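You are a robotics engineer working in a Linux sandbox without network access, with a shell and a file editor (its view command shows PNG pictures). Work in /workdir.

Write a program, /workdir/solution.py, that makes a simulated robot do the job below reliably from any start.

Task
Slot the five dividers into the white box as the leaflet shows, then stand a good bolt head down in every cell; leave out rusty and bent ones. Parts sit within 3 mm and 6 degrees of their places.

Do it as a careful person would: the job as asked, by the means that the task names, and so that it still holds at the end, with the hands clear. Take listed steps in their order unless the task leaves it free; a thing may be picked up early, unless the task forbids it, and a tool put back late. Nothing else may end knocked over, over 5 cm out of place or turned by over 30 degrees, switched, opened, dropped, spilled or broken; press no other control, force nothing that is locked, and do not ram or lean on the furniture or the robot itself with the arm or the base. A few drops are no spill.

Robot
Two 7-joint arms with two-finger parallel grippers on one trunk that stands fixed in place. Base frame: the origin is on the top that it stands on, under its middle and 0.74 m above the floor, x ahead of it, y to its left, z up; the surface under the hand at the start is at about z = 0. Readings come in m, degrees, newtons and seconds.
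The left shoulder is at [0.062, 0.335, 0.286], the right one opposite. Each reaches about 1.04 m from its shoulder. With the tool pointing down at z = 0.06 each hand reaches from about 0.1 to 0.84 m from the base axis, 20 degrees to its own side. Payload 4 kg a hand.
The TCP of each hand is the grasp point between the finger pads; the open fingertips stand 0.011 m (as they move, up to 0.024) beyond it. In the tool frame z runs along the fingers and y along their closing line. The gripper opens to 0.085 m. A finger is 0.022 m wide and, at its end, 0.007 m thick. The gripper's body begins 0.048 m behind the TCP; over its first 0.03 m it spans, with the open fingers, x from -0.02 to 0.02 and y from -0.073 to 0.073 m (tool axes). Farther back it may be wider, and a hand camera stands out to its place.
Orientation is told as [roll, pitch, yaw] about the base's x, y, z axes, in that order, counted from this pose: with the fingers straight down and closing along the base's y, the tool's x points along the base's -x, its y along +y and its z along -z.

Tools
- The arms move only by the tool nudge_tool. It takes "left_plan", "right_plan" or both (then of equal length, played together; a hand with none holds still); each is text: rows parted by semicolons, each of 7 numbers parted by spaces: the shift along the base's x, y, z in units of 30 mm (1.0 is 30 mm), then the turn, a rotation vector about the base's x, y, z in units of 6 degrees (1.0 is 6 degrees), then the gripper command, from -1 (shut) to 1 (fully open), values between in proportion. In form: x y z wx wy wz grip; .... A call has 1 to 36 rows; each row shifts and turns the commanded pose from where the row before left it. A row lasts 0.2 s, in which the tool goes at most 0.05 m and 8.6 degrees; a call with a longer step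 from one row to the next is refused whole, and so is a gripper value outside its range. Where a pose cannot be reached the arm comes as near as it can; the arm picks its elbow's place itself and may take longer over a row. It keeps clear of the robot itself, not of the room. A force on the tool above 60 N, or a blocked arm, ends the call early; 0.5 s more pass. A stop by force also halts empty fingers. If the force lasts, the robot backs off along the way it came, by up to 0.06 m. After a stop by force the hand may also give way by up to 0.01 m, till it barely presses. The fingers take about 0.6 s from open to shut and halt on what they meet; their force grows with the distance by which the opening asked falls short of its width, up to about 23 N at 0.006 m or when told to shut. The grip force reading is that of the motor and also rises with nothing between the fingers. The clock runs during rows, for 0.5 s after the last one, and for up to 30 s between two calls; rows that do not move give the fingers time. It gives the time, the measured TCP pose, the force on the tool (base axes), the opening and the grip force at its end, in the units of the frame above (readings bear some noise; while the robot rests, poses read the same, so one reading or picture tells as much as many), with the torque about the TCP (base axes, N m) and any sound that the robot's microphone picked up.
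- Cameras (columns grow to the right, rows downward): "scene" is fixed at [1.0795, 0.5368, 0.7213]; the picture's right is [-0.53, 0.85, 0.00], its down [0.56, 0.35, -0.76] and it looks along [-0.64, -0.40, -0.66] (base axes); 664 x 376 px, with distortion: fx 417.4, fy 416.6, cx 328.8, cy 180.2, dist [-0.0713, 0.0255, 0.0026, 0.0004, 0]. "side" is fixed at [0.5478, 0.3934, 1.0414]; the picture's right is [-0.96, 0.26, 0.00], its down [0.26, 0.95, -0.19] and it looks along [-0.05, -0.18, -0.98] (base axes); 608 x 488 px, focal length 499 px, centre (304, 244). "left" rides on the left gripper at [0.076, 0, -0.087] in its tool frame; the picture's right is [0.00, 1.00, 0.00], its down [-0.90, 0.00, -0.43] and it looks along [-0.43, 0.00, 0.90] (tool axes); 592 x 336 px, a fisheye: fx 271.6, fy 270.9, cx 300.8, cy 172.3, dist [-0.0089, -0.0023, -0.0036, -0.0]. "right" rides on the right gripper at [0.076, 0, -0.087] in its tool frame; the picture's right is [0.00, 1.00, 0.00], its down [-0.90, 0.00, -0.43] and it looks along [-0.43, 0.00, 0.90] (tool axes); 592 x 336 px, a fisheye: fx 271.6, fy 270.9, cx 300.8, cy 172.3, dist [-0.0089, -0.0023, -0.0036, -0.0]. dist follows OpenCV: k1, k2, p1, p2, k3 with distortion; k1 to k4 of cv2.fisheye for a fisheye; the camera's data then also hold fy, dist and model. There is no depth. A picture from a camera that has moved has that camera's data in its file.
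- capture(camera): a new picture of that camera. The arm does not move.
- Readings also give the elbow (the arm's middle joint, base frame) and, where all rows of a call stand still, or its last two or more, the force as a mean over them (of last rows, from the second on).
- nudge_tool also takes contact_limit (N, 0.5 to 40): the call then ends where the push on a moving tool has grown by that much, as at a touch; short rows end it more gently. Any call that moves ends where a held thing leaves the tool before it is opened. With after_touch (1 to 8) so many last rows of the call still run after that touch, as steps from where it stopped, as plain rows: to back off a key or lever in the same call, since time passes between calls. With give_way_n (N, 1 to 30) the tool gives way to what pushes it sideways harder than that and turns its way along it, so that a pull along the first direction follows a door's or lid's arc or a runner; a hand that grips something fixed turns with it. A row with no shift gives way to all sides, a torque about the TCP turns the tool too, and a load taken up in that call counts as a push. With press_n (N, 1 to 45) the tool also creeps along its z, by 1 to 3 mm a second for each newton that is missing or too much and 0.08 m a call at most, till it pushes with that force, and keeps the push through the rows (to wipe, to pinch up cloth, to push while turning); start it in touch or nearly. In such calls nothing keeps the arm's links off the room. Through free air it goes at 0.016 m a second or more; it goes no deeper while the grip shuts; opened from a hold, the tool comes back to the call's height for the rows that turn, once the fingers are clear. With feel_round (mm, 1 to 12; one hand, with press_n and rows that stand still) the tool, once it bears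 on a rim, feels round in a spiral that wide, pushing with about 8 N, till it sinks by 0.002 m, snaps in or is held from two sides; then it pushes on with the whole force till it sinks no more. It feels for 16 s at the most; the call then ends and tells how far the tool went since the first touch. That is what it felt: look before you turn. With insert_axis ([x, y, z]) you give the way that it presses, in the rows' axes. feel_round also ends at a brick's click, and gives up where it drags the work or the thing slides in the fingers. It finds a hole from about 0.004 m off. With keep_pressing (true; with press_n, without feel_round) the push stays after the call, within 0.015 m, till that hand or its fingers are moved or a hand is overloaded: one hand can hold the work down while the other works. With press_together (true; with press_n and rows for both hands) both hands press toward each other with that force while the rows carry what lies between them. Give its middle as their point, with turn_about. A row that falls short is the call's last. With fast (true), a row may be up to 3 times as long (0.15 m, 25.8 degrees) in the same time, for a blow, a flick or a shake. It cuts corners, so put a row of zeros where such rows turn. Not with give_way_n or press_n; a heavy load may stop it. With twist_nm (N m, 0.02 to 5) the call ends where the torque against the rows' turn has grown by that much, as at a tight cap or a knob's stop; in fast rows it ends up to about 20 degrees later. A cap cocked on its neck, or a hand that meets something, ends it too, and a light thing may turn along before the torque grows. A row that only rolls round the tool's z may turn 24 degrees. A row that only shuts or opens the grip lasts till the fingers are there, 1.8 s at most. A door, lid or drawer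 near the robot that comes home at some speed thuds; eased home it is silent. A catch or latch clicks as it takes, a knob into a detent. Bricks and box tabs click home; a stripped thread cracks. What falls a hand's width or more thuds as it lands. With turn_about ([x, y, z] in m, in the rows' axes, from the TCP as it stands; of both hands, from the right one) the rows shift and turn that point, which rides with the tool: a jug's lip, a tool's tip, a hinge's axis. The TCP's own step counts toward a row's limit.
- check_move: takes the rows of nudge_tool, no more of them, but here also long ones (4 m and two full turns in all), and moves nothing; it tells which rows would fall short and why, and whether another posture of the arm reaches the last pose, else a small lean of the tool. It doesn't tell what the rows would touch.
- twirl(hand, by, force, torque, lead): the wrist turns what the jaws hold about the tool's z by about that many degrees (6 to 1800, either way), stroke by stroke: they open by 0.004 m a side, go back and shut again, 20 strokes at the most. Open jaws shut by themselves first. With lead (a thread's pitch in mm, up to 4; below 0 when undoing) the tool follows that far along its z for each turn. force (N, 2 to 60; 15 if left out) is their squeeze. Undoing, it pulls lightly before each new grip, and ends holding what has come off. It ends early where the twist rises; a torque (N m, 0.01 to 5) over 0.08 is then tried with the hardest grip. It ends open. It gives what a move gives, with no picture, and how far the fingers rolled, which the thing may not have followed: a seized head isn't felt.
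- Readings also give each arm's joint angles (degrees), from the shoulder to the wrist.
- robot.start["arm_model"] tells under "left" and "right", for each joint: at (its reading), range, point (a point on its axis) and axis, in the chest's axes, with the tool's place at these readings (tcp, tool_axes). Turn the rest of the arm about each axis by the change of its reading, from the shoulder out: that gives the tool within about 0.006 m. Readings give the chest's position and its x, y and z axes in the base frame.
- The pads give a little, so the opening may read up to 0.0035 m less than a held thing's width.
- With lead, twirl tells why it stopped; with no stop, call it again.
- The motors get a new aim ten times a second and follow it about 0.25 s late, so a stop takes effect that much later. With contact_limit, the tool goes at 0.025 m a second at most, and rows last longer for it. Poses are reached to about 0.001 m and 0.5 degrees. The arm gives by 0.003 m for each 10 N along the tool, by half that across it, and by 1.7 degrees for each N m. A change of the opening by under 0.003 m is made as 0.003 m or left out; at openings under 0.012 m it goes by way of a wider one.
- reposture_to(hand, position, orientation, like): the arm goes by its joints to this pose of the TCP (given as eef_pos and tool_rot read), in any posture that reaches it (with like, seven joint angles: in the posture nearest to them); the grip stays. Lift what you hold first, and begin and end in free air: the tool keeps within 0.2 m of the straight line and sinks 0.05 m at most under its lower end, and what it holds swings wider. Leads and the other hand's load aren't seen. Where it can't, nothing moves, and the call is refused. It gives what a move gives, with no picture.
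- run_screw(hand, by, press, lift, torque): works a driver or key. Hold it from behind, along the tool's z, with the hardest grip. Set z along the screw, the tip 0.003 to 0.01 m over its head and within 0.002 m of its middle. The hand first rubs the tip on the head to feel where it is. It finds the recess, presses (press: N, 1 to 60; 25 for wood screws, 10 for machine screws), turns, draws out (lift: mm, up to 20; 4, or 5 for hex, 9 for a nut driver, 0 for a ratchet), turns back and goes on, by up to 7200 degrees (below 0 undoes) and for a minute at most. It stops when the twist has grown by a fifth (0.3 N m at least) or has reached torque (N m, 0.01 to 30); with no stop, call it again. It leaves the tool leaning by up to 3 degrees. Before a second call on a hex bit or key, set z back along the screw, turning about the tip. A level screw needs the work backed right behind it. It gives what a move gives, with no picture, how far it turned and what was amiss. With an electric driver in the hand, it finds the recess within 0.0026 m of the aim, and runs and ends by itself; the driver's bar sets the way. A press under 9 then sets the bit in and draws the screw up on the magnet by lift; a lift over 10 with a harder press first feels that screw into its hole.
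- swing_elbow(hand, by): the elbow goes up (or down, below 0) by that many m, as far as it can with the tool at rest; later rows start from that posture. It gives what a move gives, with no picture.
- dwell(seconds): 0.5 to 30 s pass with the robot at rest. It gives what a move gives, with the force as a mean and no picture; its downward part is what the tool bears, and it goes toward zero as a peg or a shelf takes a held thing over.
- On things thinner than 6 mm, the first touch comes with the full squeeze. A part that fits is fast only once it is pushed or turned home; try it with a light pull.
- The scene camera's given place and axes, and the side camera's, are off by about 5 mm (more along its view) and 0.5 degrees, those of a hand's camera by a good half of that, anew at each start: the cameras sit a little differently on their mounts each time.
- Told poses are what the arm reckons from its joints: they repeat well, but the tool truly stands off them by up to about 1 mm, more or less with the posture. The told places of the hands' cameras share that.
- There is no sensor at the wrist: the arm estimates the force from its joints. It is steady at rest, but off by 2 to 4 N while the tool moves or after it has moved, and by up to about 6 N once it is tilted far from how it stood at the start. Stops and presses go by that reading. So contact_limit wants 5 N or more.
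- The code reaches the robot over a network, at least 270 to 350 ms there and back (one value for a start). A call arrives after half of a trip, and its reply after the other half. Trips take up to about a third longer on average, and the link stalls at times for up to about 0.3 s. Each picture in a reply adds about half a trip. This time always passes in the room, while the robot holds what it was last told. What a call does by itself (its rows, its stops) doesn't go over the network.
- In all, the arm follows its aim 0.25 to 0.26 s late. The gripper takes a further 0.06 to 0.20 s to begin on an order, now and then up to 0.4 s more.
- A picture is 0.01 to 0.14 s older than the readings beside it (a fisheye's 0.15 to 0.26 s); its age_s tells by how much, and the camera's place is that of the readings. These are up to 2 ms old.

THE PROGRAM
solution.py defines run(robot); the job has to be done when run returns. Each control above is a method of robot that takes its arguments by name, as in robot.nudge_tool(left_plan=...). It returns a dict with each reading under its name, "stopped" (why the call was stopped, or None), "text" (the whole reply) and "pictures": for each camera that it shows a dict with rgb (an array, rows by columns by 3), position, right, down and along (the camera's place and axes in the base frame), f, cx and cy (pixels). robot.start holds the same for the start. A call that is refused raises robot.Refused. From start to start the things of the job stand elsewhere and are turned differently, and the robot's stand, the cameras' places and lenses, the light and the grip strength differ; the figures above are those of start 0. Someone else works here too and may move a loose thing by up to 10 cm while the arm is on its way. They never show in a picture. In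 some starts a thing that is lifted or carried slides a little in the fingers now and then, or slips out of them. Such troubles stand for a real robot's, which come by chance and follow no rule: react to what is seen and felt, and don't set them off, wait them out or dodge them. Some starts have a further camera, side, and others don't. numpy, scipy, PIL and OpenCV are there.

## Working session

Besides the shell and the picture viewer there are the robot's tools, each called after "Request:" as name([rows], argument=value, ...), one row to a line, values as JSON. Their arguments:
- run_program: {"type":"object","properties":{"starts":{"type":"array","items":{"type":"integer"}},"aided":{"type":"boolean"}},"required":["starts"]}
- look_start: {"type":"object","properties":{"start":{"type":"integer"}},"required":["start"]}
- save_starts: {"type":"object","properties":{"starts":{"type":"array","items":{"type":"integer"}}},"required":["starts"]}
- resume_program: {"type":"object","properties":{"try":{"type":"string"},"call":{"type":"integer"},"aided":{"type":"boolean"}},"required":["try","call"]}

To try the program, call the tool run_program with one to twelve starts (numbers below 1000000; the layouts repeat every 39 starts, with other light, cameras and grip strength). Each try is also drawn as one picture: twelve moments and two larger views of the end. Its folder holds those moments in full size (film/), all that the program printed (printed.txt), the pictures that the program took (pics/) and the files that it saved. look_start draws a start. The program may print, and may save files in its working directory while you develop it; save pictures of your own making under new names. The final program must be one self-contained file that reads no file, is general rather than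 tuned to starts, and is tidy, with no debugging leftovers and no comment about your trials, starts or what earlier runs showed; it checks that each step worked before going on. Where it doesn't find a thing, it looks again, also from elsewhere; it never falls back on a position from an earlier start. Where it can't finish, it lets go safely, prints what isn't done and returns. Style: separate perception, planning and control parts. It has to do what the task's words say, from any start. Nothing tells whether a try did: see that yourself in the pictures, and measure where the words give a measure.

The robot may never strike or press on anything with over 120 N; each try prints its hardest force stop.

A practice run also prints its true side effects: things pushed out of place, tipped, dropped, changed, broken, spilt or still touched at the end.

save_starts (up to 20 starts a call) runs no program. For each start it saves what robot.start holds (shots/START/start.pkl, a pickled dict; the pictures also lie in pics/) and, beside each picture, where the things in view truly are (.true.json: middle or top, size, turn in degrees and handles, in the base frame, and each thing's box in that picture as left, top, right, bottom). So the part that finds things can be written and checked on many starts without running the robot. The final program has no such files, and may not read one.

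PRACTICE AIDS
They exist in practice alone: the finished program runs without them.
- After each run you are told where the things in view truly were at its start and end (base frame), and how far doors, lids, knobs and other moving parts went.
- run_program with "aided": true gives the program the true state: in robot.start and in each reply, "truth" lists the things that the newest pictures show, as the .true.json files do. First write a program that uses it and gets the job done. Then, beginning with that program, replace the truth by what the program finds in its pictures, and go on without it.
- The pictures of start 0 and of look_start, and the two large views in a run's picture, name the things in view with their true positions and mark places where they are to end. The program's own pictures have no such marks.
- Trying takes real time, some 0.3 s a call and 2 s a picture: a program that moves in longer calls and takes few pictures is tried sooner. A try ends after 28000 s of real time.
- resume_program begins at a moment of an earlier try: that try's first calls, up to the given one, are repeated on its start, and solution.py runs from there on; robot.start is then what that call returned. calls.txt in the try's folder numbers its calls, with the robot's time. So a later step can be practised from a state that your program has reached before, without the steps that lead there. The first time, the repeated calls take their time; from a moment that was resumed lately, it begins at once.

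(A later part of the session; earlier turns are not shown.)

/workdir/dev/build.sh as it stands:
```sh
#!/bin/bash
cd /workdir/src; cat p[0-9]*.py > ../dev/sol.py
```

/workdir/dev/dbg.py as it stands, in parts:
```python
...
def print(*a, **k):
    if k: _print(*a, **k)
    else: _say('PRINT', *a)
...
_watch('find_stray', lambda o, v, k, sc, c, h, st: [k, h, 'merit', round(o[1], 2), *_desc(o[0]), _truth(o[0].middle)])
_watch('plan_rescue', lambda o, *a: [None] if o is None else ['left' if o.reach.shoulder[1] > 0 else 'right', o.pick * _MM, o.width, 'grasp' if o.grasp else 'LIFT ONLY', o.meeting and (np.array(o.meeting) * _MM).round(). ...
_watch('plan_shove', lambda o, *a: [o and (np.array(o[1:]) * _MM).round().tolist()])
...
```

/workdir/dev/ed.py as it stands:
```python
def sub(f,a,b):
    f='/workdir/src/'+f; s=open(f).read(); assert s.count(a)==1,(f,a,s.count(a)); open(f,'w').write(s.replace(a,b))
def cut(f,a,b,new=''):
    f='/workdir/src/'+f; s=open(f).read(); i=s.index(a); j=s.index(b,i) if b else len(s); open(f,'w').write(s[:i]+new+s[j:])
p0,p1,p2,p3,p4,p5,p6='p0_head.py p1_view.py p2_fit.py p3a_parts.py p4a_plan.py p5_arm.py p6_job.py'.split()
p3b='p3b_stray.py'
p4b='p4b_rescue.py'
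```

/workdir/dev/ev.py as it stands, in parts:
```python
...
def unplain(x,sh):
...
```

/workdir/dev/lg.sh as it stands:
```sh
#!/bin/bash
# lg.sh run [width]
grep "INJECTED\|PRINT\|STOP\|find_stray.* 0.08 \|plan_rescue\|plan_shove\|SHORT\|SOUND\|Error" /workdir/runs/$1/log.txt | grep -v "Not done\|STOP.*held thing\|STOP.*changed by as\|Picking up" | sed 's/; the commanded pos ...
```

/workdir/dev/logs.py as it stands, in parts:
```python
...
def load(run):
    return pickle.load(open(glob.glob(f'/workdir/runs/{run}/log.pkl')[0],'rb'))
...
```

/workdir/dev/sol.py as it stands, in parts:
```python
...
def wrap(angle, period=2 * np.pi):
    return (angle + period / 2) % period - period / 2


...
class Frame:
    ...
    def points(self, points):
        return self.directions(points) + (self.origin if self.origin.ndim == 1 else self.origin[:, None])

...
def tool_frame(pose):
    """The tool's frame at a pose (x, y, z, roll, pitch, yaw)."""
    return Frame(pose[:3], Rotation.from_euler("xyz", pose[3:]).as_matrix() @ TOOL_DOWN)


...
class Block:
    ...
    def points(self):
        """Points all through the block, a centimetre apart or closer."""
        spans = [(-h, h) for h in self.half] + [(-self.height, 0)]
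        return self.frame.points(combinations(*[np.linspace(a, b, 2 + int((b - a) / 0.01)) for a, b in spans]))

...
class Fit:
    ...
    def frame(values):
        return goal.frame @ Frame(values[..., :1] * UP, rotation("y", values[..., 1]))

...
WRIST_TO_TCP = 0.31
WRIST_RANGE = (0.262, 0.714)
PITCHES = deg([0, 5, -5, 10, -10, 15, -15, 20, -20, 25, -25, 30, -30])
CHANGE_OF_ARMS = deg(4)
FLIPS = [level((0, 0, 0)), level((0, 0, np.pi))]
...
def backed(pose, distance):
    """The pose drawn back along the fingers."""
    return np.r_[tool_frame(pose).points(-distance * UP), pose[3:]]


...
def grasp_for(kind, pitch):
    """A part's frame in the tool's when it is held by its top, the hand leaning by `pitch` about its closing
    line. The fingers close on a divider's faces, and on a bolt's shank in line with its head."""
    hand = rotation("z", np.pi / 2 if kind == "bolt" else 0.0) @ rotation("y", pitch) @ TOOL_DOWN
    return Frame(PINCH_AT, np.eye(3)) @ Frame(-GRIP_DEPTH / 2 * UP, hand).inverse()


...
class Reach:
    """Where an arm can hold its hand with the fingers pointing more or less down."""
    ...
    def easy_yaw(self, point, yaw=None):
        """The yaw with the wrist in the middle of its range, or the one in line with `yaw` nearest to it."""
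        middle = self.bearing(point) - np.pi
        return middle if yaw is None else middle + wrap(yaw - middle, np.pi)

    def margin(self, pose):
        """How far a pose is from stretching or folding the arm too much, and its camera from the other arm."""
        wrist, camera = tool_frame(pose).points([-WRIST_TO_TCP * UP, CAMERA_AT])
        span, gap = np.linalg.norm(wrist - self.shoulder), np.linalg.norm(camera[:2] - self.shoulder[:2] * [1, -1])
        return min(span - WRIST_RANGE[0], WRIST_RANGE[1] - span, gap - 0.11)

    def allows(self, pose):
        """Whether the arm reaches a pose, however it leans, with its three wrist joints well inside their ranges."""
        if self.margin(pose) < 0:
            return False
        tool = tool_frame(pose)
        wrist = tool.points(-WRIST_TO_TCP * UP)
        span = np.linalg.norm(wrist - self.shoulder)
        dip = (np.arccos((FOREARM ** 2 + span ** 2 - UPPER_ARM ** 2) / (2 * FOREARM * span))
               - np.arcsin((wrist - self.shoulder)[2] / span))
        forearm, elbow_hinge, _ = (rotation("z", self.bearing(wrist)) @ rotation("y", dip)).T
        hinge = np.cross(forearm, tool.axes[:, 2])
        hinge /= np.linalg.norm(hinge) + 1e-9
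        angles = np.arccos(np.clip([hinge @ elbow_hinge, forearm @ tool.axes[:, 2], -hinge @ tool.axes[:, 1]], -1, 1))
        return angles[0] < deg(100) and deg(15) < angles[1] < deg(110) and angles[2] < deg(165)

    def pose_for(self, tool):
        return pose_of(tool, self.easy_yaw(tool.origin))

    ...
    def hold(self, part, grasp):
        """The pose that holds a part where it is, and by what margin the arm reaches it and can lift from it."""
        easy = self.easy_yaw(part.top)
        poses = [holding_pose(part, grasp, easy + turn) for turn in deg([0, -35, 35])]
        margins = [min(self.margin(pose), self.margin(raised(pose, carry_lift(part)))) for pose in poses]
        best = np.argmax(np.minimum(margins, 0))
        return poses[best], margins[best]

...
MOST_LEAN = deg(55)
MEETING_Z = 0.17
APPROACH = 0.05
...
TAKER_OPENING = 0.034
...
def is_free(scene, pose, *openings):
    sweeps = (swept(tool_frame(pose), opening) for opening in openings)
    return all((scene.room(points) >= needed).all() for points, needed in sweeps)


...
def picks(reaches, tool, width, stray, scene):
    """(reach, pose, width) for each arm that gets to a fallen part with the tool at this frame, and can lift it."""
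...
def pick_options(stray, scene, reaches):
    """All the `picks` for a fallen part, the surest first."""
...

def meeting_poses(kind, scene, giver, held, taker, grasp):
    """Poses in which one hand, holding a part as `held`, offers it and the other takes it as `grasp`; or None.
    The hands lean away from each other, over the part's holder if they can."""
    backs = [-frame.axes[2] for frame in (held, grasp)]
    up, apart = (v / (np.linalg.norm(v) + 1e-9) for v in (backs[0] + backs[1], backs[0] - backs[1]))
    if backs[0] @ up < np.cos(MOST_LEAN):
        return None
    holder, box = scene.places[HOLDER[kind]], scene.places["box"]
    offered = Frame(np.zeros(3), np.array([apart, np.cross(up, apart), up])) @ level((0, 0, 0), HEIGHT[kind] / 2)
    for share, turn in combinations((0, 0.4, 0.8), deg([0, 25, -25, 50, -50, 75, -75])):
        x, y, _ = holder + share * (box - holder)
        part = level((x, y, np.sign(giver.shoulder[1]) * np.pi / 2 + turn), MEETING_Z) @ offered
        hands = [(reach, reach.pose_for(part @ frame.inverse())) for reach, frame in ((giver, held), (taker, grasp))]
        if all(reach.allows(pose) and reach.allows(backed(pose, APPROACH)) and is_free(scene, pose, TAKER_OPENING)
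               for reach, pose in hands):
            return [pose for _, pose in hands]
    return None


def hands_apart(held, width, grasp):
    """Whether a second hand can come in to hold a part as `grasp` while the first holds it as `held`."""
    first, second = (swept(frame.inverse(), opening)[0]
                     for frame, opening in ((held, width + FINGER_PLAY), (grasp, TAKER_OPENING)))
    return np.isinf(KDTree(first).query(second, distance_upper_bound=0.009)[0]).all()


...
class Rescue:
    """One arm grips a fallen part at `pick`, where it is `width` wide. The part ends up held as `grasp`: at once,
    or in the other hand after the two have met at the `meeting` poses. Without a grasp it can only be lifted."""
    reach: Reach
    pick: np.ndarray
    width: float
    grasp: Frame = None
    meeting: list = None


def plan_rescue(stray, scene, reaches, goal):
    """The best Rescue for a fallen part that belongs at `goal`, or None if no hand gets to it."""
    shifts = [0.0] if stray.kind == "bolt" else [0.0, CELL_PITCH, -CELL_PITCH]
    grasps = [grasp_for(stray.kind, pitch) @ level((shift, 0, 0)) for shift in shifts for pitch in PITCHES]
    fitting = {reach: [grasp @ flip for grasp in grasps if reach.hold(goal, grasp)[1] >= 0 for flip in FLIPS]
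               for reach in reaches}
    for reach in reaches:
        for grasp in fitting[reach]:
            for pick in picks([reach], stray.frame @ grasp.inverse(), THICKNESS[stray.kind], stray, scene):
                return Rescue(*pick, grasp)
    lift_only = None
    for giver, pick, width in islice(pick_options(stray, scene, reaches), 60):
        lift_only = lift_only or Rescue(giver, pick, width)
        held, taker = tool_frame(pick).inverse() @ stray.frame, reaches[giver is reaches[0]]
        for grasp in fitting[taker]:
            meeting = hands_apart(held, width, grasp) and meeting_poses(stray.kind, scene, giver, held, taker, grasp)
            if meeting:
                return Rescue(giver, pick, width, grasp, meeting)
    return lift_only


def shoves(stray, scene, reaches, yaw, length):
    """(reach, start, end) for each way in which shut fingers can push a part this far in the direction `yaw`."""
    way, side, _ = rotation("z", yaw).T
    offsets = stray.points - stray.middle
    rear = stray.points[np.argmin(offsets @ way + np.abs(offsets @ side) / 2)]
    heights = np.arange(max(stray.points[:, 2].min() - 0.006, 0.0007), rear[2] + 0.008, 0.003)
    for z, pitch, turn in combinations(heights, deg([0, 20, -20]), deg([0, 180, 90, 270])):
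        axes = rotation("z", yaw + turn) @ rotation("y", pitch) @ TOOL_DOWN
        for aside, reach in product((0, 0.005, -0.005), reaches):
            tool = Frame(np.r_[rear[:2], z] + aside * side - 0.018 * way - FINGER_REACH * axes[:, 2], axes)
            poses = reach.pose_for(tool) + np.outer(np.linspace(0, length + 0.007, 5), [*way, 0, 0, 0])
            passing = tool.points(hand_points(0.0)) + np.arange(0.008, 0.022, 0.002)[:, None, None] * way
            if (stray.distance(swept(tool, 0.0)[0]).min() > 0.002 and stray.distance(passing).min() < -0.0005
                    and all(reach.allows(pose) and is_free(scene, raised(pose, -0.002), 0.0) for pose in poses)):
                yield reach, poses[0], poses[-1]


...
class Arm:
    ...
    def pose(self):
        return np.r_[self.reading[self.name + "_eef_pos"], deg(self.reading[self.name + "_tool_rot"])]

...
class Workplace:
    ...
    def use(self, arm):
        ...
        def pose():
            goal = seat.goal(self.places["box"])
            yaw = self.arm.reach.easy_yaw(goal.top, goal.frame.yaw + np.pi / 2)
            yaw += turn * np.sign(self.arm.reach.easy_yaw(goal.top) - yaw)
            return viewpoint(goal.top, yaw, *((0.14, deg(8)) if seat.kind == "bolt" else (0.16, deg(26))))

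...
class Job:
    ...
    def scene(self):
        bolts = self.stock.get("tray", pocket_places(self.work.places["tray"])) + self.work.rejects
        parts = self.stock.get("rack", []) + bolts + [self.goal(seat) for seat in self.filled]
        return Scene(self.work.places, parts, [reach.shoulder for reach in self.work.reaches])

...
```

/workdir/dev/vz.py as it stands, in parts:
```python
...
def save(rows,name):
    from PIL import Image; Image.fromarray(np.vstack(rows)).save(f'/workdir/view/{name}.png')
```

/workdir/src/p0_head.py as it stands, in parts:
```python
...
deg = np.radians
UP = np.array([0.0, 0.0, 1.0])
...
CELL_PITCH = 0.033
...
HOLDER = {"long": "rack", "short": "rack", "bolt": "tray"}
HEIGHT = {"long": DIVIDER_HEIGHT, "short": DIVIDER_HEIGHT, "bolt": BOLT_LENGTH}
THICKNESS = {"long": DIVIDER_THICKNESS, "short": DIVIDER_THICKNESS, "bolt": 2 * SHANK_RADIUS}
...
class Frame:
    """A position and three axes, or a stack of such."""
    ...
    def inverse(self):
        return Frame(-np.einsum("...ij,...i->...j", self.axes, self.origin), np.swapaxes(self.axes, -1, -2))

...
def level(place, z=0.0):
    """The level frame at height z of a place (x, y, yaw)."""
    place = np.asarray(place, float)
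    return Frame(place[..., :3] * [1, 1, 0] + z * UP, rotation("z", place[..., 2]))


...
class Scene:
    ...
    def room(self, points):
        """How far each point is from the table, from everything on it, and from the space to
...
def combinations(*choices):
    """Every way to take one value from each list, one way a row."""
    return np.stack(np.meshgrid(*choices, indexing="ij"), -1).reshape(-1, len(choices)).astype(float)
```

```bash
cd /workdir; cat > dev/t86.py <<'E'
import pickle,numpy as np,sys
sys.path.insert(0,'/workdir/dev')
import sol as S
np.set_printoptions(suppress=True,linewidth=200,precision=2)
D=pickle.load(open('/workdir/dev/EL.pkl','rb'))
for r,a in D.items():
    if r[:3] in('014','015','016'): continue
    s=np.where(a[:,1]>0,1,-1); out=s*a[:,16]-0.335
    last=-99
    for k in np.flatnonzero((out>0.17)&(a[:,0]>4)):
        if a[k,0]-last>25:
            R=S.Reach(np.array([0.062,0.335*s[k],0.286])); pose=np.r_[a[k,2:5],np.radians(a[k,5:8])]
            w=S.tool_frame(pose).points(-0.31*S.UP)
            print(r[4:],int(a[k,0]),'L' if s[k]>0 else 'R','p',a[k,2:5],a[k,5:8].round(),'dyaw %.0f'%np.degrees(S.wrap(pose[5]-R.easy_yaw(pose))),'w',w,'E',a[k,15:18],'J3 %.0f J7 %.0f'%(a[k,10],a[k,14]),'B' if a[k,18] else '')
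        last=a[k,0]
E
python dev/t86.py; dev/lg.sh 025_start103 200 | grep -v SHORT | head -20
```

```text
start42 158 L p [0.66 0.22 0.11] [-37.  -8.  15.] dyaw -155 w [0.57 0.39 0.35] E [0.35 0.57 0.48] J3 -61 J7 152 
start42 340 L p [0.62 0.26 0.25] [-46.  -7.  -7.] dyaw -179 w [0.62 0.48 0.46] E [0.34 0.61 0.43] J3 -88 J7 169 
start42 549 L p [0.59 0.19 0.19] [-44. -11.  14.] dyaw -150 w [0.5  0.39 0.41] E [0.34 0.64 0.31] J3 -108 J7 113 
start49 513 L p [0.38 0.4  0.38] [  -0.   -0. -170.] dyaw -0 w [0.38 0.39 0.69] E [0.1  0.54 0.65] J3 -102 J7 -36 
start50 677 R p [ 0.38 -0.39  0.38] [  0.  -0. 169.] dyaw -0 w [ 0.38 -0.39  0.69] E [ 0.11 -0.55  0.64] J3 71 J7 -39 
start52 209 L p [0.38 0.4  0.38] [  -0.    0. -169.] dyaw -0 w [0.38 0.39 0.69] E [0.1  0.53 0.65] J3 -102 J7 -36 
start52 402 L p [0.38 0.4  0.38] [   0.    0. -169.] dyaw -0 w [0.38 0.4  0.69] E [0.1  0.53 0.66] J3 -101 J7 -35 
start52 721 L p [0.38 0.4  0.38] [  -0.    0. -170.] dyaw -1 w [0.38 0.39 0.69] E [0.09 0.51 0.67] J3 -98 J7 -30 
start55 272 L p [0.52 0.29 0.18] [  8.  54. 100.] dyaw -74 w [0.52 0.54 0.36] E [0.25 0.66 0.46] J3 -69 J7 88 
start112 549 L p [0.38 0.39 0.38] [   0.   -0. -169.] dyaw 1 w [0.38 0.39 0.69] E [0.14 0.58 0.61] J3 65 J7 -49 
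start113 444 L p [0.38 0.26 0.25] [-50.   8.   6.] dyaw -160 w [0.38 0.5  0.44] E [0.14 0.69 0.49] J3 85 J7 151 
start120 265 L p [0.61 0.18 0.19] [  45.   -4. -176.] dyaw 19 w [0.61 0.4  0.41] E [0.35 0.52 0.53] J3 -51 J7 -4 
start120 651 L p [0.38 0.25 0.25] [-44.  -7.  -7.] dyaw -172 w [0.38 0.47 0.47] E [0.16 0.7  0.46] J3 74 J7 152 
start144 602 L p [0.48 0.23 0.14] [ 0. -0. 90.] dyaw -75 w [0.48 0.23 0.45] E [0.39 0.53 0.46] J3 87 J7 17 
start151 205 L p [0.32 0.27 0.07] [-33.  -9. -18.] dyaw 176 w [0.33 0.44 0.32] E [0.22 0.58 0.59] J3 134 J7 -139 
start100 115 R p [ 0.44 -0.25  0.31] [ 25. -13.  22.] dyaw -171 w [ 0.43 -0.39  0.59] E [ 0.18 -0.58  0.6 ] J3 -94 J7 174 B
start100 184 R p [ 0.44 -0.25  0.32] [ 25. -13.  22.] dyaw -171 w [ 0.43 -0.39  0.59] E [ 0.18 -0.58  0.6 ] J3 -94 J7 174 B
start100 258 R p [ 0.44 -0.26  0.31] [ 24. -13.  23.] dyaw -168 w [ 0.43 -0.4   0.58] E [ 0.18 -0.59  0.6 ] J3 -94 J7 175 B
start100 330 R p [ 0.44 -0.25  0.31] [ 25. -13.  22.] dyaw -171 w [ 0.43 -0.39  0.59] E [ 0.18 -0.58  0.6 ] J3 -93 J7 174 B
start100 489 R p [ 0.44 -0.25  0.33] [ 18. -10.  23.] dyaw -169 w [ 0.43 -0.36  0.62] E [ 0.21 -0.59  0.58] J3 -102 J7 161 B
start100 560 R p [ 0.44 -0.25  0.32] [ 25. -13.  23.] dyaw -170 w [ 0.43 -0.39  0.59] E [ 0.18 -0.58  0.6 ] J3 -94 J7 174 B
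start100 631 R p [ 0.44 -0.25  0.31] [ 24. -13.  23.] dyaw -170 w [ 0.43 -0.39  0.59] E [ 0.18 -0.58  0.6 ] J3 -94 J7 174 B
start100 701 R p [ 0.44 -0.25  0.32] [ 24. -14.  24.] dyaw -170 w [ 0.43 -0.39  0.59] E [ 0.18 -0.58  0.6 ] J3 -95 J7 173 B
start100 860 R p [ 0.44 -0.26  0.31] [ 25. -13.  22.] dyaw -169 w [ 0.43 -0.4   0.58] E [ 0.17 -0.59  0.6 ] J3 -94 J7 175 B
start101 211 L p [0.38 0.39 0.38] [  -0.    0. -169.] dyaw 0 w [0.38 0.39 0.69] E [0.13 0.57 0.62] J3 -110 J7 -46 
start101 678 L p [0.38 0.39 0.38] [   0.    0. -169.] dyaw 0 w [0.38 0.39 0.69] E [0.14 0.58 0.62] J3 -110 J7 -47 
start101 802 L p [0.42 0.22 0.16] [ 0.  0. 58.] dyaw -104 w [0.42 0.22 0.47] E [0.41 0.53 0.42] J3 -106 J7 36 
start103 238 R p [ 0.51 -0.12  0.18] [ 42. -17.  -7.] dyaw 147 w [ 0.42 -0.31  0.4 ] E [ 0.34 -0.62  0.41] J3 -96 J7 100 
start105 229 L p [0.38 0.21 0.16] [ 0. -0. 53.] dyaw -106 w [0.38 0.21 0.47] E [0.34 0.52 0.54] J3 -91 J7 46 
start105 588 L p [0.38 0.39 0.38] [   0.    0. -169.] dyaw 0 w [0.38 0.39 0.69] E [0.12 0.57 0.62] J3 66 J7 -45 
start106 142 R p [ 0.48 -0.19  0.28] [ 43. -14.  14.] dyaw 175 w [ 0.48 -0.41  0.49] E [ 0.25 -0.61  0.54] J3 -86 J7 175 
start107 322 L p [0.62 0.18 0.19] [-45.   4.   4.] dyaw -161 w [0.63 0.4  0.4 ] E [0.38 0.59 0.37] J3 -92 J7 143 
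start107 475 L p [0.38 0.39 0.38] [  -0.   -0. -169.] dyaw 1 w [0.39 0.39 0.69] E [0.11 0.53 0.65] J3 74 J7 -36 
start107 559 L p [0.38 0.39 0.38] [  -0.   -0. -170.] dyaw 1 w [0.39 0.39 0.69] E [0.15 0.58 0.61] J3 -110 J7 -49 
start107 762 L p [0.62 0.19 0.18] [ 45.  -0. 180.] dyaw 15 w [0.63 0.41 0.4 ] E [0.36 0.53 0.51] J3 -55 J7 -2 
start108 384 R p [ 0.54 -0.25  0.3 ] [41. -0.  0.] dyaw 171 w [ 0.54 -0.46  0.53] E [ 0.25 -0.58  0.57] J3 -73 J7 168 B
start108 454 R p [ 0.54 -0.25  0.31] [34. -0. -0.] dyaw 170 w [ 0.54 -0.43  0.57] E [ 0.26 -0.57  0.56] J3 -81 J7 157 B
start108 589 R p [ 0.54 -0.25  0.32] [31.  0.  0.] dyaw 171 w [ 0.54 -0.41  0.58] E [ 0.27 -0.58  0.55] J3 -86 J7 151 B
start108 1159 R p [ 0.54 -0.26  0.32] [27. -0.  1.] dyaw 171 w [ 0.54 -0.39  0.6 ] E [ 0.3  -0.58  0.52] J3 -97 J7 141 B
start108 1243 R p [ 0.54 -0.25  0.33] [26. -0.  0.] dyaw 171 w [ 0.54 -0.39  0.6 ] E [ 0.3  -0.58  0.52] J3 -98 J7 140 B
start108 1329 R p [ 0.54 -0.25  0.32] [28. -0.  0.] dyaw 171 w [ 0.54 -0.4   0.6 ] E [ 0.3  -0.58  0.52] J3 -96 J7 142 B
start108 1430 R p [ 0.54 -0.25  0.32] [28.  0.  0.] dyaw 170 w [ 0.54 -0.4   0.6 ] E [ 0.29 -0.58  0.53] J3 -95 J7 142 B
start108 1528 R p [ 0.54 -0.25  0.31] [35. -0.  1.] dyaw 171 w [ 0.54 -0.43  0.56] E [ 0.26 -0.57  0.57] J3 -79 J7 160 B
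start108 1614 R p [ 0.49 -0.18  0.22] [ -45.    0. -180.] dyaw -19 w [ 0.49 -0.4   0.44] E [ 0.25 -0.53  0.6 ] J3 -54 J7 9 
start108 1696 R p [ 0.54 -0.16  0.17] [-42. -18. 162.] dyaw -38 w [ 0.55 -0.38  0.39] E [ 0.32 -0.56  0.52] J3 -64 J7 -34 
[25] INJECTED [530.2 21. 154.3 0.5 0.4 -89.81]
[25] Trouble: injected drop
[95] find_stray long 0.08 merit 0.45 [533. 14. 63.] tilt 26 
[95] plan_rescue left [533.09 28.12 92.72 -1.18 -25.51 -89.23] 0.003 grasp None
[169] INJECTED [ 547.3 -165.6 152.7 2.1 0. -87.61]
[169] Trouble: injected drop
[232] find_stray short 0.08 merit 0.61 [ 575. -175. 27.] tilt 89 
[232] plan_rescue right [ 574.78 -175.19 46.13 0.88 1.05 -81.92] 0.048 grasp [[512, -116, 184, 42, -17, -7.0], [552, -84, 202, -45, 0, -385.0]]
[246] STOP stopped in row 4 (right hand): the arm was blocked (forearm on somethi [0.4992, -0.144, 0.2204] [-2.2, -0.2, -0.8] 0.06 t 608.7
[247] STOP stopped in row 3 (right hand): the arm was blocked (upper arm on somet [0.4966, -0.1384, 0.2421] [-2.3, -0.9, -0.4] 0.06 t 610.1
[248] STOP stopped in row 3 (right hand): the arm was blocked (upper arm on somet [0.4959, -0.1372, 0.2492] [-2.3, -0.6, -1.8] 0.06 t 611.3
[249] STOP stopped (right hand): the arm was blocked (upper arm on something outs [0.4994, -0.1404, 0.2436] [-2.2, -1.1, -1.1] 0.06 t 613.2
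```

```bash
cd /workdir; cat > dev/t87.py <<'E'
import pickle,numpy as np,sys
sys.path.insert(0,'/workdir/dev')
import sol as S
import matplotlib; matplotlib.use('Agg'); import matplotlib.pyplot as plt
D=pickle.load(open('/workdir/dev/EL.pkl','rb'))
X=[]
for r,a in D.items():
    s=np.where(a[:,1]>0,1,-1); out=s*a[:,16]-0.335
    for k in range(len(a)):
        if a[k,0]<5: continue
        R=S.Reach(np.array([0.062,0.335*s[k],0.286])); pose=np.r_[a[k,2:5],np.radians(a[k,5:8])]
        T=S.tool_frame(pose); w=T.points(-0.31*S.UP)
        X.append((s[k],np.degrees(S.wrap(pose[5]-R.easy_yaw(pose))),s[k]*w[1]-0.335,-s[k]*T.axes[1,2],np.degrees(np.arccos(-T.axes[2,2])),out[k],a[k,18],a[k,4]))
X=np.array(X); np.save('/workdir/dev/X87.npy',X)
E
python dev/t87.py 2>&1 | tail -2; python - <<'E'
import numpy as np
X=np.load('/workdir/dev/X87.npy')
lean=X[:,4]>20
print('leaning poses',lean.sum())
for lo,hi in((0,60),(60,100),(100,130),(130,150),(150,181)):
    row=[]
    for a,b in((-1,-0.1),(-0.1,-0.03),(-0.03,0.02),(0.02,0.06),(0.06,0.1),(0.1,1)):
        m=lean&(abs(X[:,1])>=lo)&(abs(X[:,1])<hi)&(X[:,2]>=a)&(X[:,2]<b)
        row.append('%4d %5.2f %5.2f'%(m.sum(),np.median(X[m,5]),X[m,5].max()) if m.any() else ' '*15)
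    print('dyaw',lo,hi,'|'.join(row))
E
```

```text
    ^^^^^^^^^^^^^^^^^
ModuleNotFoundError: No module named 'matplotlib'Traceback (most recent call last):
  File "<stdin>", line 2, in <module>
    fid = stack.enter_context(open(os.fspath(file), "rb"))
                              ~~~~^^^^^^^^^^^^^^^^^^^^^^^
FileNotFoundError: [Errno 2] No such file or directory: '/workdir/dev/X87.npy'
```

```bash
cd /workdir; sed -i '/matplotlib/d' dev/t87.py; python dev/t87.py 2>&1 | tail -2; python - <<'E'
import numpy as np
X=np.load('/workdir/dev/X87.npy')
for name,lean in (('leaning',X[:,4]>20),('upright',X[:,4]<=20)):
  print(name,lean.sum(),' wrist out: <-.1 | -.1..-.03 | -.03...02 | .02...06 | .06...1 | >.1   (n, median, max elbow out)')
  for lo,hi in((0,60),(60,100),(100,130),(130,150),(150,181)):
    row=[]
    for a,b in((-1,-0.1),(-0.1,-0.03),(-0.03,0.02),(0.02,0.06),(0.06,0.1),(0.1,1)):
        m=lean&(abs(X[:,1])>=lo)&(abs(X[:,1])<hi)&(X[:,2]>=a)&(X[:,2]<b)
        row.append('%4d %5.2f %5.2f'%(m.sum(),np.median(X[m,5]),X[m,5].max()) if m.any() else ' '*16)
    print('dyaw %3d %3d'%(lo,hi),'|'.join(row))
E
```

```text
/workdir/dev/t87.py:12: RuntimeWarning: invalid value encountered in arccos
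  X.append((s[k],np.degrees(S.wrap(pose[5]-R.easy_yaw(pose))),s[k]*w[1]-0.335,-s[k]*T.axes[1,2],np.degrees(np.arccos(-T.axes[2,2])),out[k],a[k,18],a[k,4]))
leaning 923  wrist out: <-.1 | -.1..-.03 | -.03...02 | .02...06 | .06...1 | >.1   (n, median, max elbow out)
dyaw   0  60  322 -0.12  0.11|  14 -0.08 -0.00|   2 -0.05 -0.05|   8  0.12  0.23|  31  0.05  0.20|  26  0.08  0.24
dyaw  60 100   61 -0.05  0.14|  20  0.07  0.24|  15  0.12  0.29|                |  20  0.02  0.08|  47  0.07  0.36
dyaw 100 130   27 -0.10  0.08|                |   4 -0.02 -0.01|   5  0.01  0.02|  19  0.01  0.27|  31  0.02  0.27
dyaw 130 150   70 -0.03  0.15|   1  0.18  0.18|   6  0.30  0.31|                |   4  0.22  0.36|   1 -0.04 -0.04
dyaw 150 181   44  0.01  0.07|                |   4  0.26  0.27|  44  0.25  0.31|  41  0.25  0.36|  56  0.24  0.37
upright 22996  wrist out: <-.1 | -.1..-.03 | -.03...02 | .02...06 | .06...1 | >.1   (n, median, max elbow out)
dyaw   0  60 11741 -0.10  0.19| 637 -0.03  0.16| 219  0.05  0.12| 724  0.00  0.28| 407  0.01  0.25|                
dyaw  60 100 6072 -0.05  0.19| 621 -0.00  0.22|  46  0.03  0.17|   1 -0.02 -0.02|                |                
dyaw 100 130 1119 -0.08  0.19| 123 -0.04  0.19|  15  0.04  0.16|  10 -0.14 -0.01|   4 -0.19 -0.16|                
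dyaw 130 150  371 -0.09  0.17| 171 -0.03  0.23|                |  10 -0.10 -0.01|                |                
dyaw 150 181  566 -0.08  0.16| 130 -0.01  0.11|   5 -0.06 -0.01|   4 -0.14 -0.13|                |                
```

```bash
cd /workdir/dev; cat logs.py | head -30; cp -r ../src src_old12; cat > t88.py <<'E'
"""collect distinct plan_rescue cases"""
import pickle,glob,numpy as np
C=[]
for f in sorted(glob.glob('/workdir/runs/0[12]*/ev.pkl')):
    r=f.split('/')[-2]
    if r[:3] not in('014','015','016','018','019','023','024','025'): continue
    seen=[]
    for n,i,a,o in pickle.load(open(f,'rb')):
        if n=='plan_rescue':
            p=a[0][2]
            if all(np.linalg.norm(p-q)>0.01 for q in seen): seen.append(p); C.append((r,i,a))
pickle.dump(C,open('PR.pkl','wb')); print(len(C))
E
python t88.py; cat > t89.py <<'E'
import pickle,sys,time,numpy as np
from ev import *
C=pickle.load(open('PR.pkl','rb')); part,n=int(sys.argv[2]),int(sys.argv[3]); out={}
for r,i,a in C[part::n]:
    a=unplain(a,{}); t=time.time()
    try: p=S.plan_rescue(*a)
    except Exception as e: print(r,i,repr(e)); continue
    def d(reach,pose):
        w=S.tool_frame(pose).points(-0.31*S.UP); return (round(float(np.degrees(abs(pose[5]-reach.easy_yaw(pose))))),round(float((w[1]-reach.shoulder[1])*np.sign(reach.shoulder[1])),2))
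    info=None
    if p:
        info=[d(p.reach,p.pick)]
        if p.meeting: info+=[d(p.reach,p.meeting[0]),d(a[2][p.reach is a[2][0]],p.meeting[1])]
    out[r,i]=(a[0].kind,'none' if p is None else 'lift' if not p.grasp else 'meet' if p.meeting else 'direct',round(time.time()-t,1),info,p and p.pick,p and p.meeting)
pickle.dump(out,open(f'/tmp/pr_{sys.argv[1]}_{part}.pkl','wb'))
E
time (OMP_NUM_THREADS=1 python t89.py old 0 2 & OMP_NUM_THREADS=1 python t89.py old 1 2; wait)
```

```text
import pickle,numpy as np,cv2,glob
import sol as S
from cam import save
def load(run):
    return pickle.load(open(glob.glob(f'/workdir/runs/{run}/log.pkl')[0],'rb'))
def shots(log):
    """list of (call index, camera, picture, pose6, width)"""
    out=[];last={'left':log[0][2],'right':log[0][2]}
    for i,(n,k,r) in enumerate(log):
        if n=='capture':
            c=k['camera']
            if c in last:
                q=last[c]; out.append((i,c,r['pictures'][c],np.r_[q[c+'_eef_pos'],np.radians(q[c+'_tool_rot'])],q[c+'_grip_width']))
            else: out.append((i,c,r['pictures'][c],None,None))
        elif 'left_eef_pos' in r: last={'left':r,'right':r}
    return out
def cal(m):
    return None if m is None else S.Calibration(tuple(m[:6]),tuple(m[6:]) if len(m)>6 else (1,1,1))
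def view(sh,mount=None):
    i,c,p,pose,w=sh
    return S.View(p) if pose is None else S.View(p,cal(mount),S.tool_frame(pose),w)
def draw(v,shape=None,sc=2,clear=None,crop=None):
    im=v.rgb.copy(); cl=v.clear if clear is None else clear
    im[~cl]=im[~cl]*0.6+np.array([0,0,90])
    im=cv2.resize(im.clip(0,255).astype(np.uint8),None,fx=sc,fy=sc,interpolation=cv2.INTER_CUBIC)
    for e,u in shape or []:
        px,ac,sight,found=S.trace_edges(v,e,u,2.0,clear); p=v.project(e.points)
        hit=found&(np.abs(((p-px)*ac).sum(1))<1)
        for q,s,h in zip(p,sight,hit):
            if s: cv2.circle(im,tuple(np.round(((q+.5)*sc-.5)*4).astype(int)),4,(0,255,0) if h else (255,0,0),-1,shift=2)
162
real	1m50.365s
user	3m29.460s
sys	0m0.060s
```

```bash
cd /workdir/dev; python - <<'E'
from ed import *
sub(p4,'''        """Whether the arm reaches a pose, however it leans, with its three wrist joints well inside their ranges."""
        if self.margin(pose) < 0:
            return False
        tool = tool_frame(pose)
        wrist = tool.points(-WRIST_TO_TCP * UP)
''','''        """Whether the arm reaches a pose, however it leans, with its three wrist joints well inside their ranges.
        The more the hand is rolled, the farther in the wrist has to be, or the elbow swings out into the room."""
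        tool = tool_frame(pose)
        wrist = tool.points(-WRIST_TO_TCP * UP)
        outward = (wrist[1] - self.shoulder[1]) * np.sign(self.shoulder[1])
        if self.margin(pose) < 0 or outward > MOST_OUTWARD * (1 - abs(pose[5] - self.easy_yaw(pose)) / (np.pi / 2)):
            return False
''')
sub(p4,'''WRIST_RANGE = (0.262, 0.714)
''','''WRIST_RANGE = (0.262, 0.714)
MOST_OUTWARD = 0.08
''')
E
./build.sh; (OMP_NUM_THREADS=1 python t89.py new 0 2 & OMP_NUM_THREADS=1 python t89.py new 1 2; wait); cat > t90.py <<'E'
import pickle,sys,collections,numpy as np
def ld(n): return {k:v for p in(0,1) for k,v in pickle.load(open(f'/tmp/pr_{n}_{p}.pkl','rb')).items()}
A,B=ld(sys.argv[1]),ld(sys.argv[2])
print(collections.Counter((A[k][1],B[k][1]) for k in A))
for n,D in(('old',A),('new',B)): print(n,'time',sum(v[2] for v in D.values()),max(v[2] for v in D.values()),'risky',sum(any(o>0.08*(1-y/90)+0.01 for y,o in v[3]) for v in D.values() if v[3]))
for k in sorted(A):
    if A[k][1]!=B[k][1]: print(k,A[k][:4],'->',B[k][1:4])
E
python t90.py old new
```

```text
Counter({('meet', 'meet'): 62, ('none', 'none'): 40, ('lift', 'lift'): 21, ('direct', 'direct'): 19, ('meet', 'lift'): 15, ('lift', 'none'): 3, ('meet', 'none'): 1, ('direct', 'meet'): 1})
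old time 211.1 6.1 risky 70
new time 344.0 26.9 risky 0
('015_start0', 146) ('short', 'meet', 0.2, [(12, -0.14), (167, 0.07), (40, -0.26)]) -> ('lift', 0.5, [(12, -0.14)])
('015_start0', 672) ('bolt', 'meet', 0.1, [(91, -0.48), (79, -0.24), (179, 0.12)]) -> ('lift', 9.5, [(91, -0.48)])
('015_start3', 250) ('bolt', 'meet', 0.8, [(87, 0.09), (152, 0.1), (92, -0.22)]) -> ('lift', 3.0, [(77, -0.0)])
('015_start38', 476) ('bolt', 'meet', 0.1, [(161, -0.6), (101, -0.24), (178, 0.13)]) -> ('lift', 6.3, [(161, -0.6)])
('016_start0', 137) ('bolt', 'lift', 4.1, [(4, 0.11)]) -> ('none', 3.6, None)
('016_start0', 722) ('bolt', 'meet', 0.6, [(73, -0.46), (169, -0.24), (41, 0.12)]) -> ('lift', 5.2, [(97, -0.56)])
('016_start0', 889) ('bolt', 'meet', 1.2, [(83, -0.6), (148, -0.25), (24, 0.09)]) -> ('lift', 8.0, [(83, -0.6)])
('016_start38', 583) ('bolt', 'meet', 0.6, [(89, -0.58), (33, -0.26), (22, 0.09)]) -> ('lift', 5.6, [(89, -0.58)])
('016_start8', 821) ('bolt', 'meet', 0.4, [(88, -0.49), (101, -0.23), (179, 0.12)]) -> ('lift', 8.6, [(97, -0.44)])
('018_start42', 330) ('short', 'meet', 0.3, [(33, -0.5), (126, -0.27), (173, 0.1)]) -> ('lift', 1.2, [(33, -0.5)])
('018_start42', 542) ('short', 'meet', 0.2, [(18, -0.06), (150, 0.05), (160, -0.27)]) -> ('lift', 0.4, [(18, -0.06)])
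('023_start52', 192) ('short', 'meet', 0.3, [(9, 0.09), (14, 0.06), (48, -0.26)]) -> ('none', 0.3, None)
('024_start112', 614) ('bolt', 'meet', 0.1, [(34, -0.21), (115, 0.09), (56, -0.23)]) -> ('lift', 26.9, [(34, -0.21)])
('024_start113', 435) ('bolt', 'meet', 2.0, [(118, -0.58), (147, -0.25), (151, 0.1)]) -> ('lift', 5.6, [(160, -0.21)])
('024_start120', 112) ('long', 'direct', 0.0, [(176, 0.07)]) -> ('meet', 0.7, [(72, -0.48), (95, -0.33), (22, 0.03)])
('024_start144', 234) ('bolt', 'lift', 4.7, [(173, 0.05)]) -> ('none', 4.7, None)
('024_start151', 204) ('bolt', 'lift', 4.0, [(179, 0.1)]) -> ('none', 4.0, None)
('024_start151', 547) ('bolt', 'meet', 0.3, [(95, -0.47), (31, -0.24), (24, 0.12)]) -> ('lift', 9.4, [(95, -0.46)])
('025_start107', 303) ('short', 'meet', 0.2, [(165, -0.18), (162, 0.08), (38, -0.27)]) -> ('lift', 5.3, [(165, -0.18)])
('025_start107', 754) ('short', 'meet', 0.3, [(89, -0.03), (14, 0.08), (38, -0.26)]) -> ('lift', 0.7, [(89, -0.03)])
```

```bash
cd /workdir/dev; python - <<'E'
from ed import *
sub(p4b,'combinations((0, 0.4, 0.8), deg([0, 25, -25, 50, -50, 75, -75]))','combinations((0, 0.4, 2, 1.6, 0.8, 1.2), deg([0, 25, -25, 50, -50, 75, -75]))')
sub(p4,'MOST_OUTWARD = 0.08','MOST_OUTWARD = 0.1')
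E
./build.sh; (OMP_NUM_THREADS=1 python t89.py new2 0 2 & OMP_NUM_THREADS=1 python t89.py new2 1 2; wait); sed -i 's/0.08\*(1-y/0.1*(1-y/' t90.py; python t90.py old new2; python - <<'E'
import pickle,numpy as np
np.set_printoptions(precision=2,suppress=True)
def ld(n): return {k:v for p in(0,1) for k,v in pickle.load(open(f'/tmp/pr_{n}_{p}.pkl','rb')).items()}
A,B=ld('old'),ld('new2')
for r,i,a in pickle.load(open('PR.pkl','rb')):
    if A[r,i][1]=='meet' and B[r,i][1]!='meet': print(r,i,a[1][1])
E
```

```text
Counter({('meet', 'meet'): 69, ('none', 'none'): 40, ('lift', 'lift'): 22, ('direct', 'direct'): 19, ('meet', 'lift'): 8, ('lift', 'none'): 2, ('meet', 'none'): 1, ('direct', 'meet'): 1})
old time 211.1 6.1 risky 66
new time 439.7 56.6 risky 0
('015_start0', 672) ('bolt', 'meet', 0.1, [(91, -0.48), (79, -0.24), (179, 0.12)]) -> ('lift', 16.7, [(91, -0.48)])
('015_start3', 250) ('bolt', 'meet', 0.8, [(87, 0.09), (152, 0.1), (92, -0.22)]) -> ('lift', 3.5, [(77, -0.0)])
('015_start38', 476) ('bolt', 'meet', 0.1, [(161, -0.6), (101, -0.24), (178, 0.13)]) -> ('lift', 10.6, [(161, -0.6)])
('016_start0', 137) ('bolt', 'lift', 4.1, [(4, 0.11)]) -> ('none', 3.9, None)
('016_start0', 722) ('bolt', 'meet', 0.6, [(73, -0.46), (169, -0.24), (41, 0.12)]) -> ('lift', 6.7, [(97, -0.56)])
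('016_start38', 583) ('bolt', 'meet', 0.6, [(89, -0.58), (33, -0.26), (22, 0.09)]) -> ('lift', 8.0, [(89, -0.58)])
('016_start8', 821) ('bolt', 'meet', 0.4, [(88, -0.49), (101, -0.23), (179, 0.12)]) -> ('lift', 15.7, [(97, -0.44)])
('023_start52', 192) ('short', 'meet', 0.3, [(9, 0.09), (14, 0.06), (48, -0.26)]) -> ('none', 0.4, None)
('024_start112', 614) ('bolt', 'meet', 0.1, [(34, -0.21), (115, 0.09), (56, -0.23)]) -> ('lift', 56.6, [(34, -0.21)])
('024_start120', 112) ('long', 'direct', 0.0, [(176, 0.07)]) -> ('meet', 0.3, [(72, -0.48), (38, -0.47), (165, -0.11)])
('024_start151', 204) ('bolt', 'lift', 4.0, [(179, 0.1)]) -> ('none', 4.2, None)
('024_start151', 547) ('bolt', 'meet', 0.3, [(95, -0.47), (31, -0.24), (24, 0.12)]) -> ('lift', 16.5, [(95, -0.46)])
015_start0 672 {'box': array([ 0.52,  0.17, -0.  ]), 'tray': array([ 0.28,  0.17, -0.  ]), 'rack': array([ 0.76,  0.17, -0.01])}
015_start3 250 {'box': array([ 0.52,  0.17, -0.  ]), 'tray': array([0.28, 0.17, 0.  ]), 'rack': array([0.72, 0.17, 0.14])}
015_start38 476 {'box': array([0.53, 0.17, 0.  ]), 'tray': array([0.28, 0.17, 0.  ]), 'rack': array([ 0.75,  0.17, -0.04])}
016_start0 722 {'box': array([ 0.52,  0.17, -0.01]), 'tray': array([ 0.28,  0.17, -0.01]), 'rack': array([ 0.76,  0.17, -0.01])}
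016_start38 583 {'box': array([0.52, 0.17, 0.  ]), 'tray': array([0.28, 0.17, 0.  ]), 'rack': array([ 0.75,  0.16, -0.03])}
016_start8 821 {'box': array([0.53, 0.17, 3.14]), 'tray': array([ 0.28,  0.17, -0.01]), 'rack': array([0.75, 0.16, 0.05])}
023_start52 192 {'box': array([ 0.52,  0.17, -0.  ]), 'tray': array([ 0.28,  0.17, -0.  ]), 'rack': array([0.73, 0.17, 3.05])}
024_start112 614 {'box': array([ 0.53,  0.17, -0.01]), 'tray': array([ 0.28,  0.17, -0.01]), 'rack': array([0.76, 0.14, 0.04])}
024_start151 547 {'box': array([0.53, 0.17, 0.01]), 'tray': array([0.28, 0.17, 0.01]), 'rack': array([0.76, 0.15, 0.06])}
```

```bash
cd /workdir/dev; cp src_old12/* ../src/; python - <<'E'
from ed import *
sub(p4,'''    def pose_for(self, tool):
''','''    def sprawl(self, pose):
        """Above 0 where the elbow may swing out into the room on the way to a pose: the more the hand is rolled,
        the farther in the wrist has to stay."""
        wrist = tool_frame(pose).points(-(WRIST_TO_TCP + 0.1) * UP)
        outward = (wrist[1] - self.shoulder[1]) * np.sign(self.shoulder[1])
        return outward - 0.12 + 0.2 * abs(pose[5] - self.easy_yaw(pose)) / np.pi

    def pose_for(self, tool):
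''')
cut(p4b,'def meeting_poses(','def hands_apart','''def meetings(kind, scene, giver, held, taker, grasp):
    """Pairs of poses in which one hand, holding a part as `held`, might offer it and the other take it as `grasp`.
    The hands lean away from each other: best over the part's holder, else farther along the row."""
    backs = [-frame.axes[2] for frame in (held, grasp)]
    up, apart = (v / (np.linalg.norm(v) + 1e-9) for v in (backs[0] + backs[1], backs[0] - backs[1]))
    if backs[0] @ up < np.cos(MOST_LEAN):
        return
    holder, box = scene.places[HOLDER[kind]], scene.places["box"]
    offered = Frame(np.zeros(3), np.array([apart, np.cross(up, apart), up])) @ level((0, 0, 0), HEIGHT[kind] / 2)
    for share, turn in combinations((0, 0.4, 0.8, 1.6), deg([0, 25, -25, 50, -50, 75, -75])):
        x, y, _ = holder + share * (box - holder)
        part = level((x, y, np.sign(giver.shoulder[1]) * np.pi / 2 + turn), MEETING_Z) @ offered
        yield [reach.pose_for(part @ frame.inverse()) for reach, frame in ((giver, held), (taker, grasp))]


def can_meet(scene, reach, pose):
    return reach.allows(pose) and reach.allows(backed(pose, APPROACH)) and is_free(scene, pose, TAKER_OPENING)


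''')
cut(p4b,'def plan_rescue(','def shoves(','''def rescues(stray, scene, reaches, goal):
    """Rescues that end with a grasp fit for `goal`, the surest first; their meetings are not checked yet."""
    shifts = [0.0] if stray.kind == "bolt" else [0.0, CELL_PITCH, -CELL_PITCH]
    grasps = [grasp_for(stray.kind, pitch) @ level((shift, 0, 0)) for shift in shifts for pitch in PITCHES]
    fitting = {reach: [grasp @ flip for grasp in grasps if reach.hold(goal, grasp)[1] >= 0 for flip in FLIPS]
               for reach in reaches}
    for reach in reaches:
        for grasp in fitting[reach]:
            for pick in picks([reach], stray.frame @ grasp.inverse(), THICKNESS[stray.kind], stray, scene):
                yield Rescue(*pick, grasp)
    for giver, pick, width in islice(pick_options(stray, scene, reaches), 60):
        held, taker = tool_frame(pick).inverse() @ stray.frame, reaches[giver is reaches[0]]
        for grasp in fitting[taker]:
            if hands_apart(held, width, grasp):
                for meeting in meetings(stray.kind, scene, giver, held, taker, grasp):
                    yield Rescue(giver, pick, width, grasp, meeting)


def plan_rescue(stray, scene, reaches, goal):
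    """The surest Rescue that keeps the elbows in, else the one that comes nearest to that, else one that only
    lifts the part; or None if no hand gets to it."""
    best, least = None, np.inf
    for rescue in rescues(stray, scene, reaches, goal):
        hands = list(zip((rescue.reach, reaches[rescue.reach is reaches[0]]), rescue.meeting))
        sprawl = max(reach.sprawl(pose) for reach, pose in [(rescue.reach, rescue.pick), *hands])
        if sprawl < least - 0.02 and all(can_meet(scene, *hand) for hand in hands):
            best, least = rescue, sprawl
            if least < 0.02:
                break
    return best or next((Rescue(*pick) for pick in pick_options(stray, scene, reaches)), None)


''')
sub(p4b,'    meeting: list = None','    meeting: tuple = ()')
sub(p4b,"        yield [reach.pose_for(part @ frame.inverse()) for reach, frame in ((giver, held), (taker, grasp))]","        yield giver.pose_for(part @ held.inverse()), taker.pose_for(part @ grasp.inverse())")
E
./build.sh; sed -i 's/o.meeting and (np/bool(o.meeting) and (np/' dbg.py; (OMP_NUM_THREADS=1 python t89.py new3 0 2 & OMP_NUM_THREADS=1 python t89.py new3 1 2; wait); python t90.py old new3; python - <<'E'
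import pickle,numpy as np
np.set_printoptions(precision=2,suppress=True)
def ld(n): return {k:v for p in(0,1) for k,v in pickle.load(open(f'/tmp/pr_{n}_{p}.pkl','rb')).items()}
A,B=ld('old'),ld('new3')
for k in sorted(B):
    v=B[k]
    if v[3] and (any(o>0.1*(1-y/90)-0.01 for y,o in v[3]) or k[0][4:] in('start100','start103','start108')): print(k,v[:4],'was',A[k][3])
E
```

```text
Counter({('meet', 'meet'): 78, ('none', 'none'): 40, ('lift', 'lift'): 24, ('direct', 'direct'): 19, ('direct', 'meet'): 1})
old time 211.1 6.1 risky 66
new time 474.3 12.5 risky 9
('024_start120', 112) ('long', 'direct', 0.0, [(176, 0.07)]) -> ('meet', 0.3, [(72, -0.48), (70, -0.37), (3, -0.01)])
('014_start34', 238) ('bolt', 'lift', 6.5, [(141, -0.06)]) was [(141, -0.06)]
('015_start0', 672) ('bolt', 'meet', 8.9, [(94, -0.54), (79, -0.29), (19, 0.07)]) was [(91, -0.48), (79, -0.24), (179, 0.12)]
('015_start3', 250) ('bolt', 'meet', 3.7, [(95, 0.09), (165, 0.08), (68, -0.25)]) was [(87, 0.09), (152, 0.1), (92, -0.22)]
('015_start37', 606) ('bolt', 'meet', 0.1, [(147, -0.05), (62, -0.02), (169, -0.16)]) was [(147, -0.05), (84, 0.17), (179, -0.36)]
('015_start38', 476) ('bolt', 'meet', 6.2, [(161, -0.6), (71, -0.27), (23, 0.09)]) was [(161, -0.6), (101, -0.24), (178, 0.13)]
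('016_start0', 137) ('bolt', 'lift', 8.9, [(4, 0.11)]) was [(4, 0.11)]
('016_start0', 722) ('bolt', 'meet', 6.3, [(73, -0.46), (169, -0.24), (41, 0.12)]) was [(73, -0.46), (169, -0.24), (41, 0.12)]
('016_start0', 889) ('bolt', 'meet', 8.3, [(83, -0.6), (127, -0.24), (13, 0.08)]) was [(83, -0.6), (148, -0.25), (24, 0.09)]
('016_start38', 583) ('bolt', 'meet', 6.8, [(89, -0.58), (33, -0.26), (22, 0.09)]) was [(89, -0.58), (33, -0.26), (22, 0.09)]
('016_start8', 821) ('bolt', 'meet', 8.1, [(87, -0.5), (88, -0.29), (29, 0.06)]) was [(88, -0.49), (101, -0.23), (179, 0.12)]
('023_start52', 192) ('short', 'meet', 1.0, [(9, 0.09), (43, 0.05), (142, -0.27)]) was [(9, 0.09), (14, 0.06), (48, -0.26)]
('024_start144', 234) ('bolt', 'lift', 10.4, [(173, 0.05)]) was [(173, 0.05)]
('024_start151', 204) ('bolt', 'lift', 8.2, [(179, 0.1)]) was [(179, 0.1)]
('024_start151', 547) ('bolt', 'meet', 8.4, [(95, -0.47), (40, -0.25), (24, 0.11)]) was [(95, -0.47), (31, -0.24), (24, 0.12)]
('025_start100', 108) ('long', 'meet', 0.1, [(55, -0.36), (120, -0.09), (172, -0.12)]) was [(55, -0.36), (132, -0.24), (179, 0.06)]
('025_start101', 882) ('long', 'meet', 1.5, [(36, -0.54), (53, -0.31), (105, -0.02)]) was [(36, -0.54), (53, -0.31), (105, -0.02)]
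('025_start103', 95) ('long', 'direct', 0.0, [(124, -0.17)]) was [(124, -0.17)]
('025_start103', 232) ('short', 'meet', 0.2, [(81, -0.15), (139, -0.11), (171, -0.13)]) was [(81, -0.15), (147, -0.02), (165, -0.22)]
('025_start104', 99) ('long', 'meet', 0.1, [(172, -0.09), (9, 0.05), (131, -0.29)]) was [(172, -0.09), (12, 0.08), (166, -0.26)]
('025_start108', 94) ('long', 'direct', 0.0, [(39, -0.43)]) was [(39, -0.43)]
('025_start108', 284) ('long', 'direct', 0.1, [(143, -0.39)]) was [(143, -0.39)]
('025_start108', 376) ('short', 'meet', 0.2, [(9, -0.28), (145, -0.09), (170, -0.15)]) was [(9, -0.28), (157, -0.24), (161, 0.05)]
('025_start108', 1234) ('short', 'meet', 0.3, [(25, -0.43), (141, -0.09), (170, -0.15)]) was [(25, -0.43), (153, -0.24), (161, 0.05)]
('025_start108', 1318) ('short', 'meet', 0.2, [(152, -0.5), (14, -0.07), (145, -0.12)]) was [(152, -0.5), (27, -0.24), (161, 0.05)]
('025_start108', 1422) ('short', 'meet', 0.3, [(28, -0.45), (141, -0.09), (170, -0.15)]) was [(28, -0.45), (153, -0.24), (161, 0.05)]
('025_start108', 1603) ('short', 'meet', 0.2, [(157, -0.47), (88, -0.26), (5, 0.04)]) was [(157, -0.47), (63, -0.24), (21, 0.05)]
('025_start108', 1688) ('short', 'meet', 0.2, [(91, -0.13), (15, 0.01), (69, -0.25)]) was [(91, -0.13), (38, 0.04), (44, -0.23)]
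```

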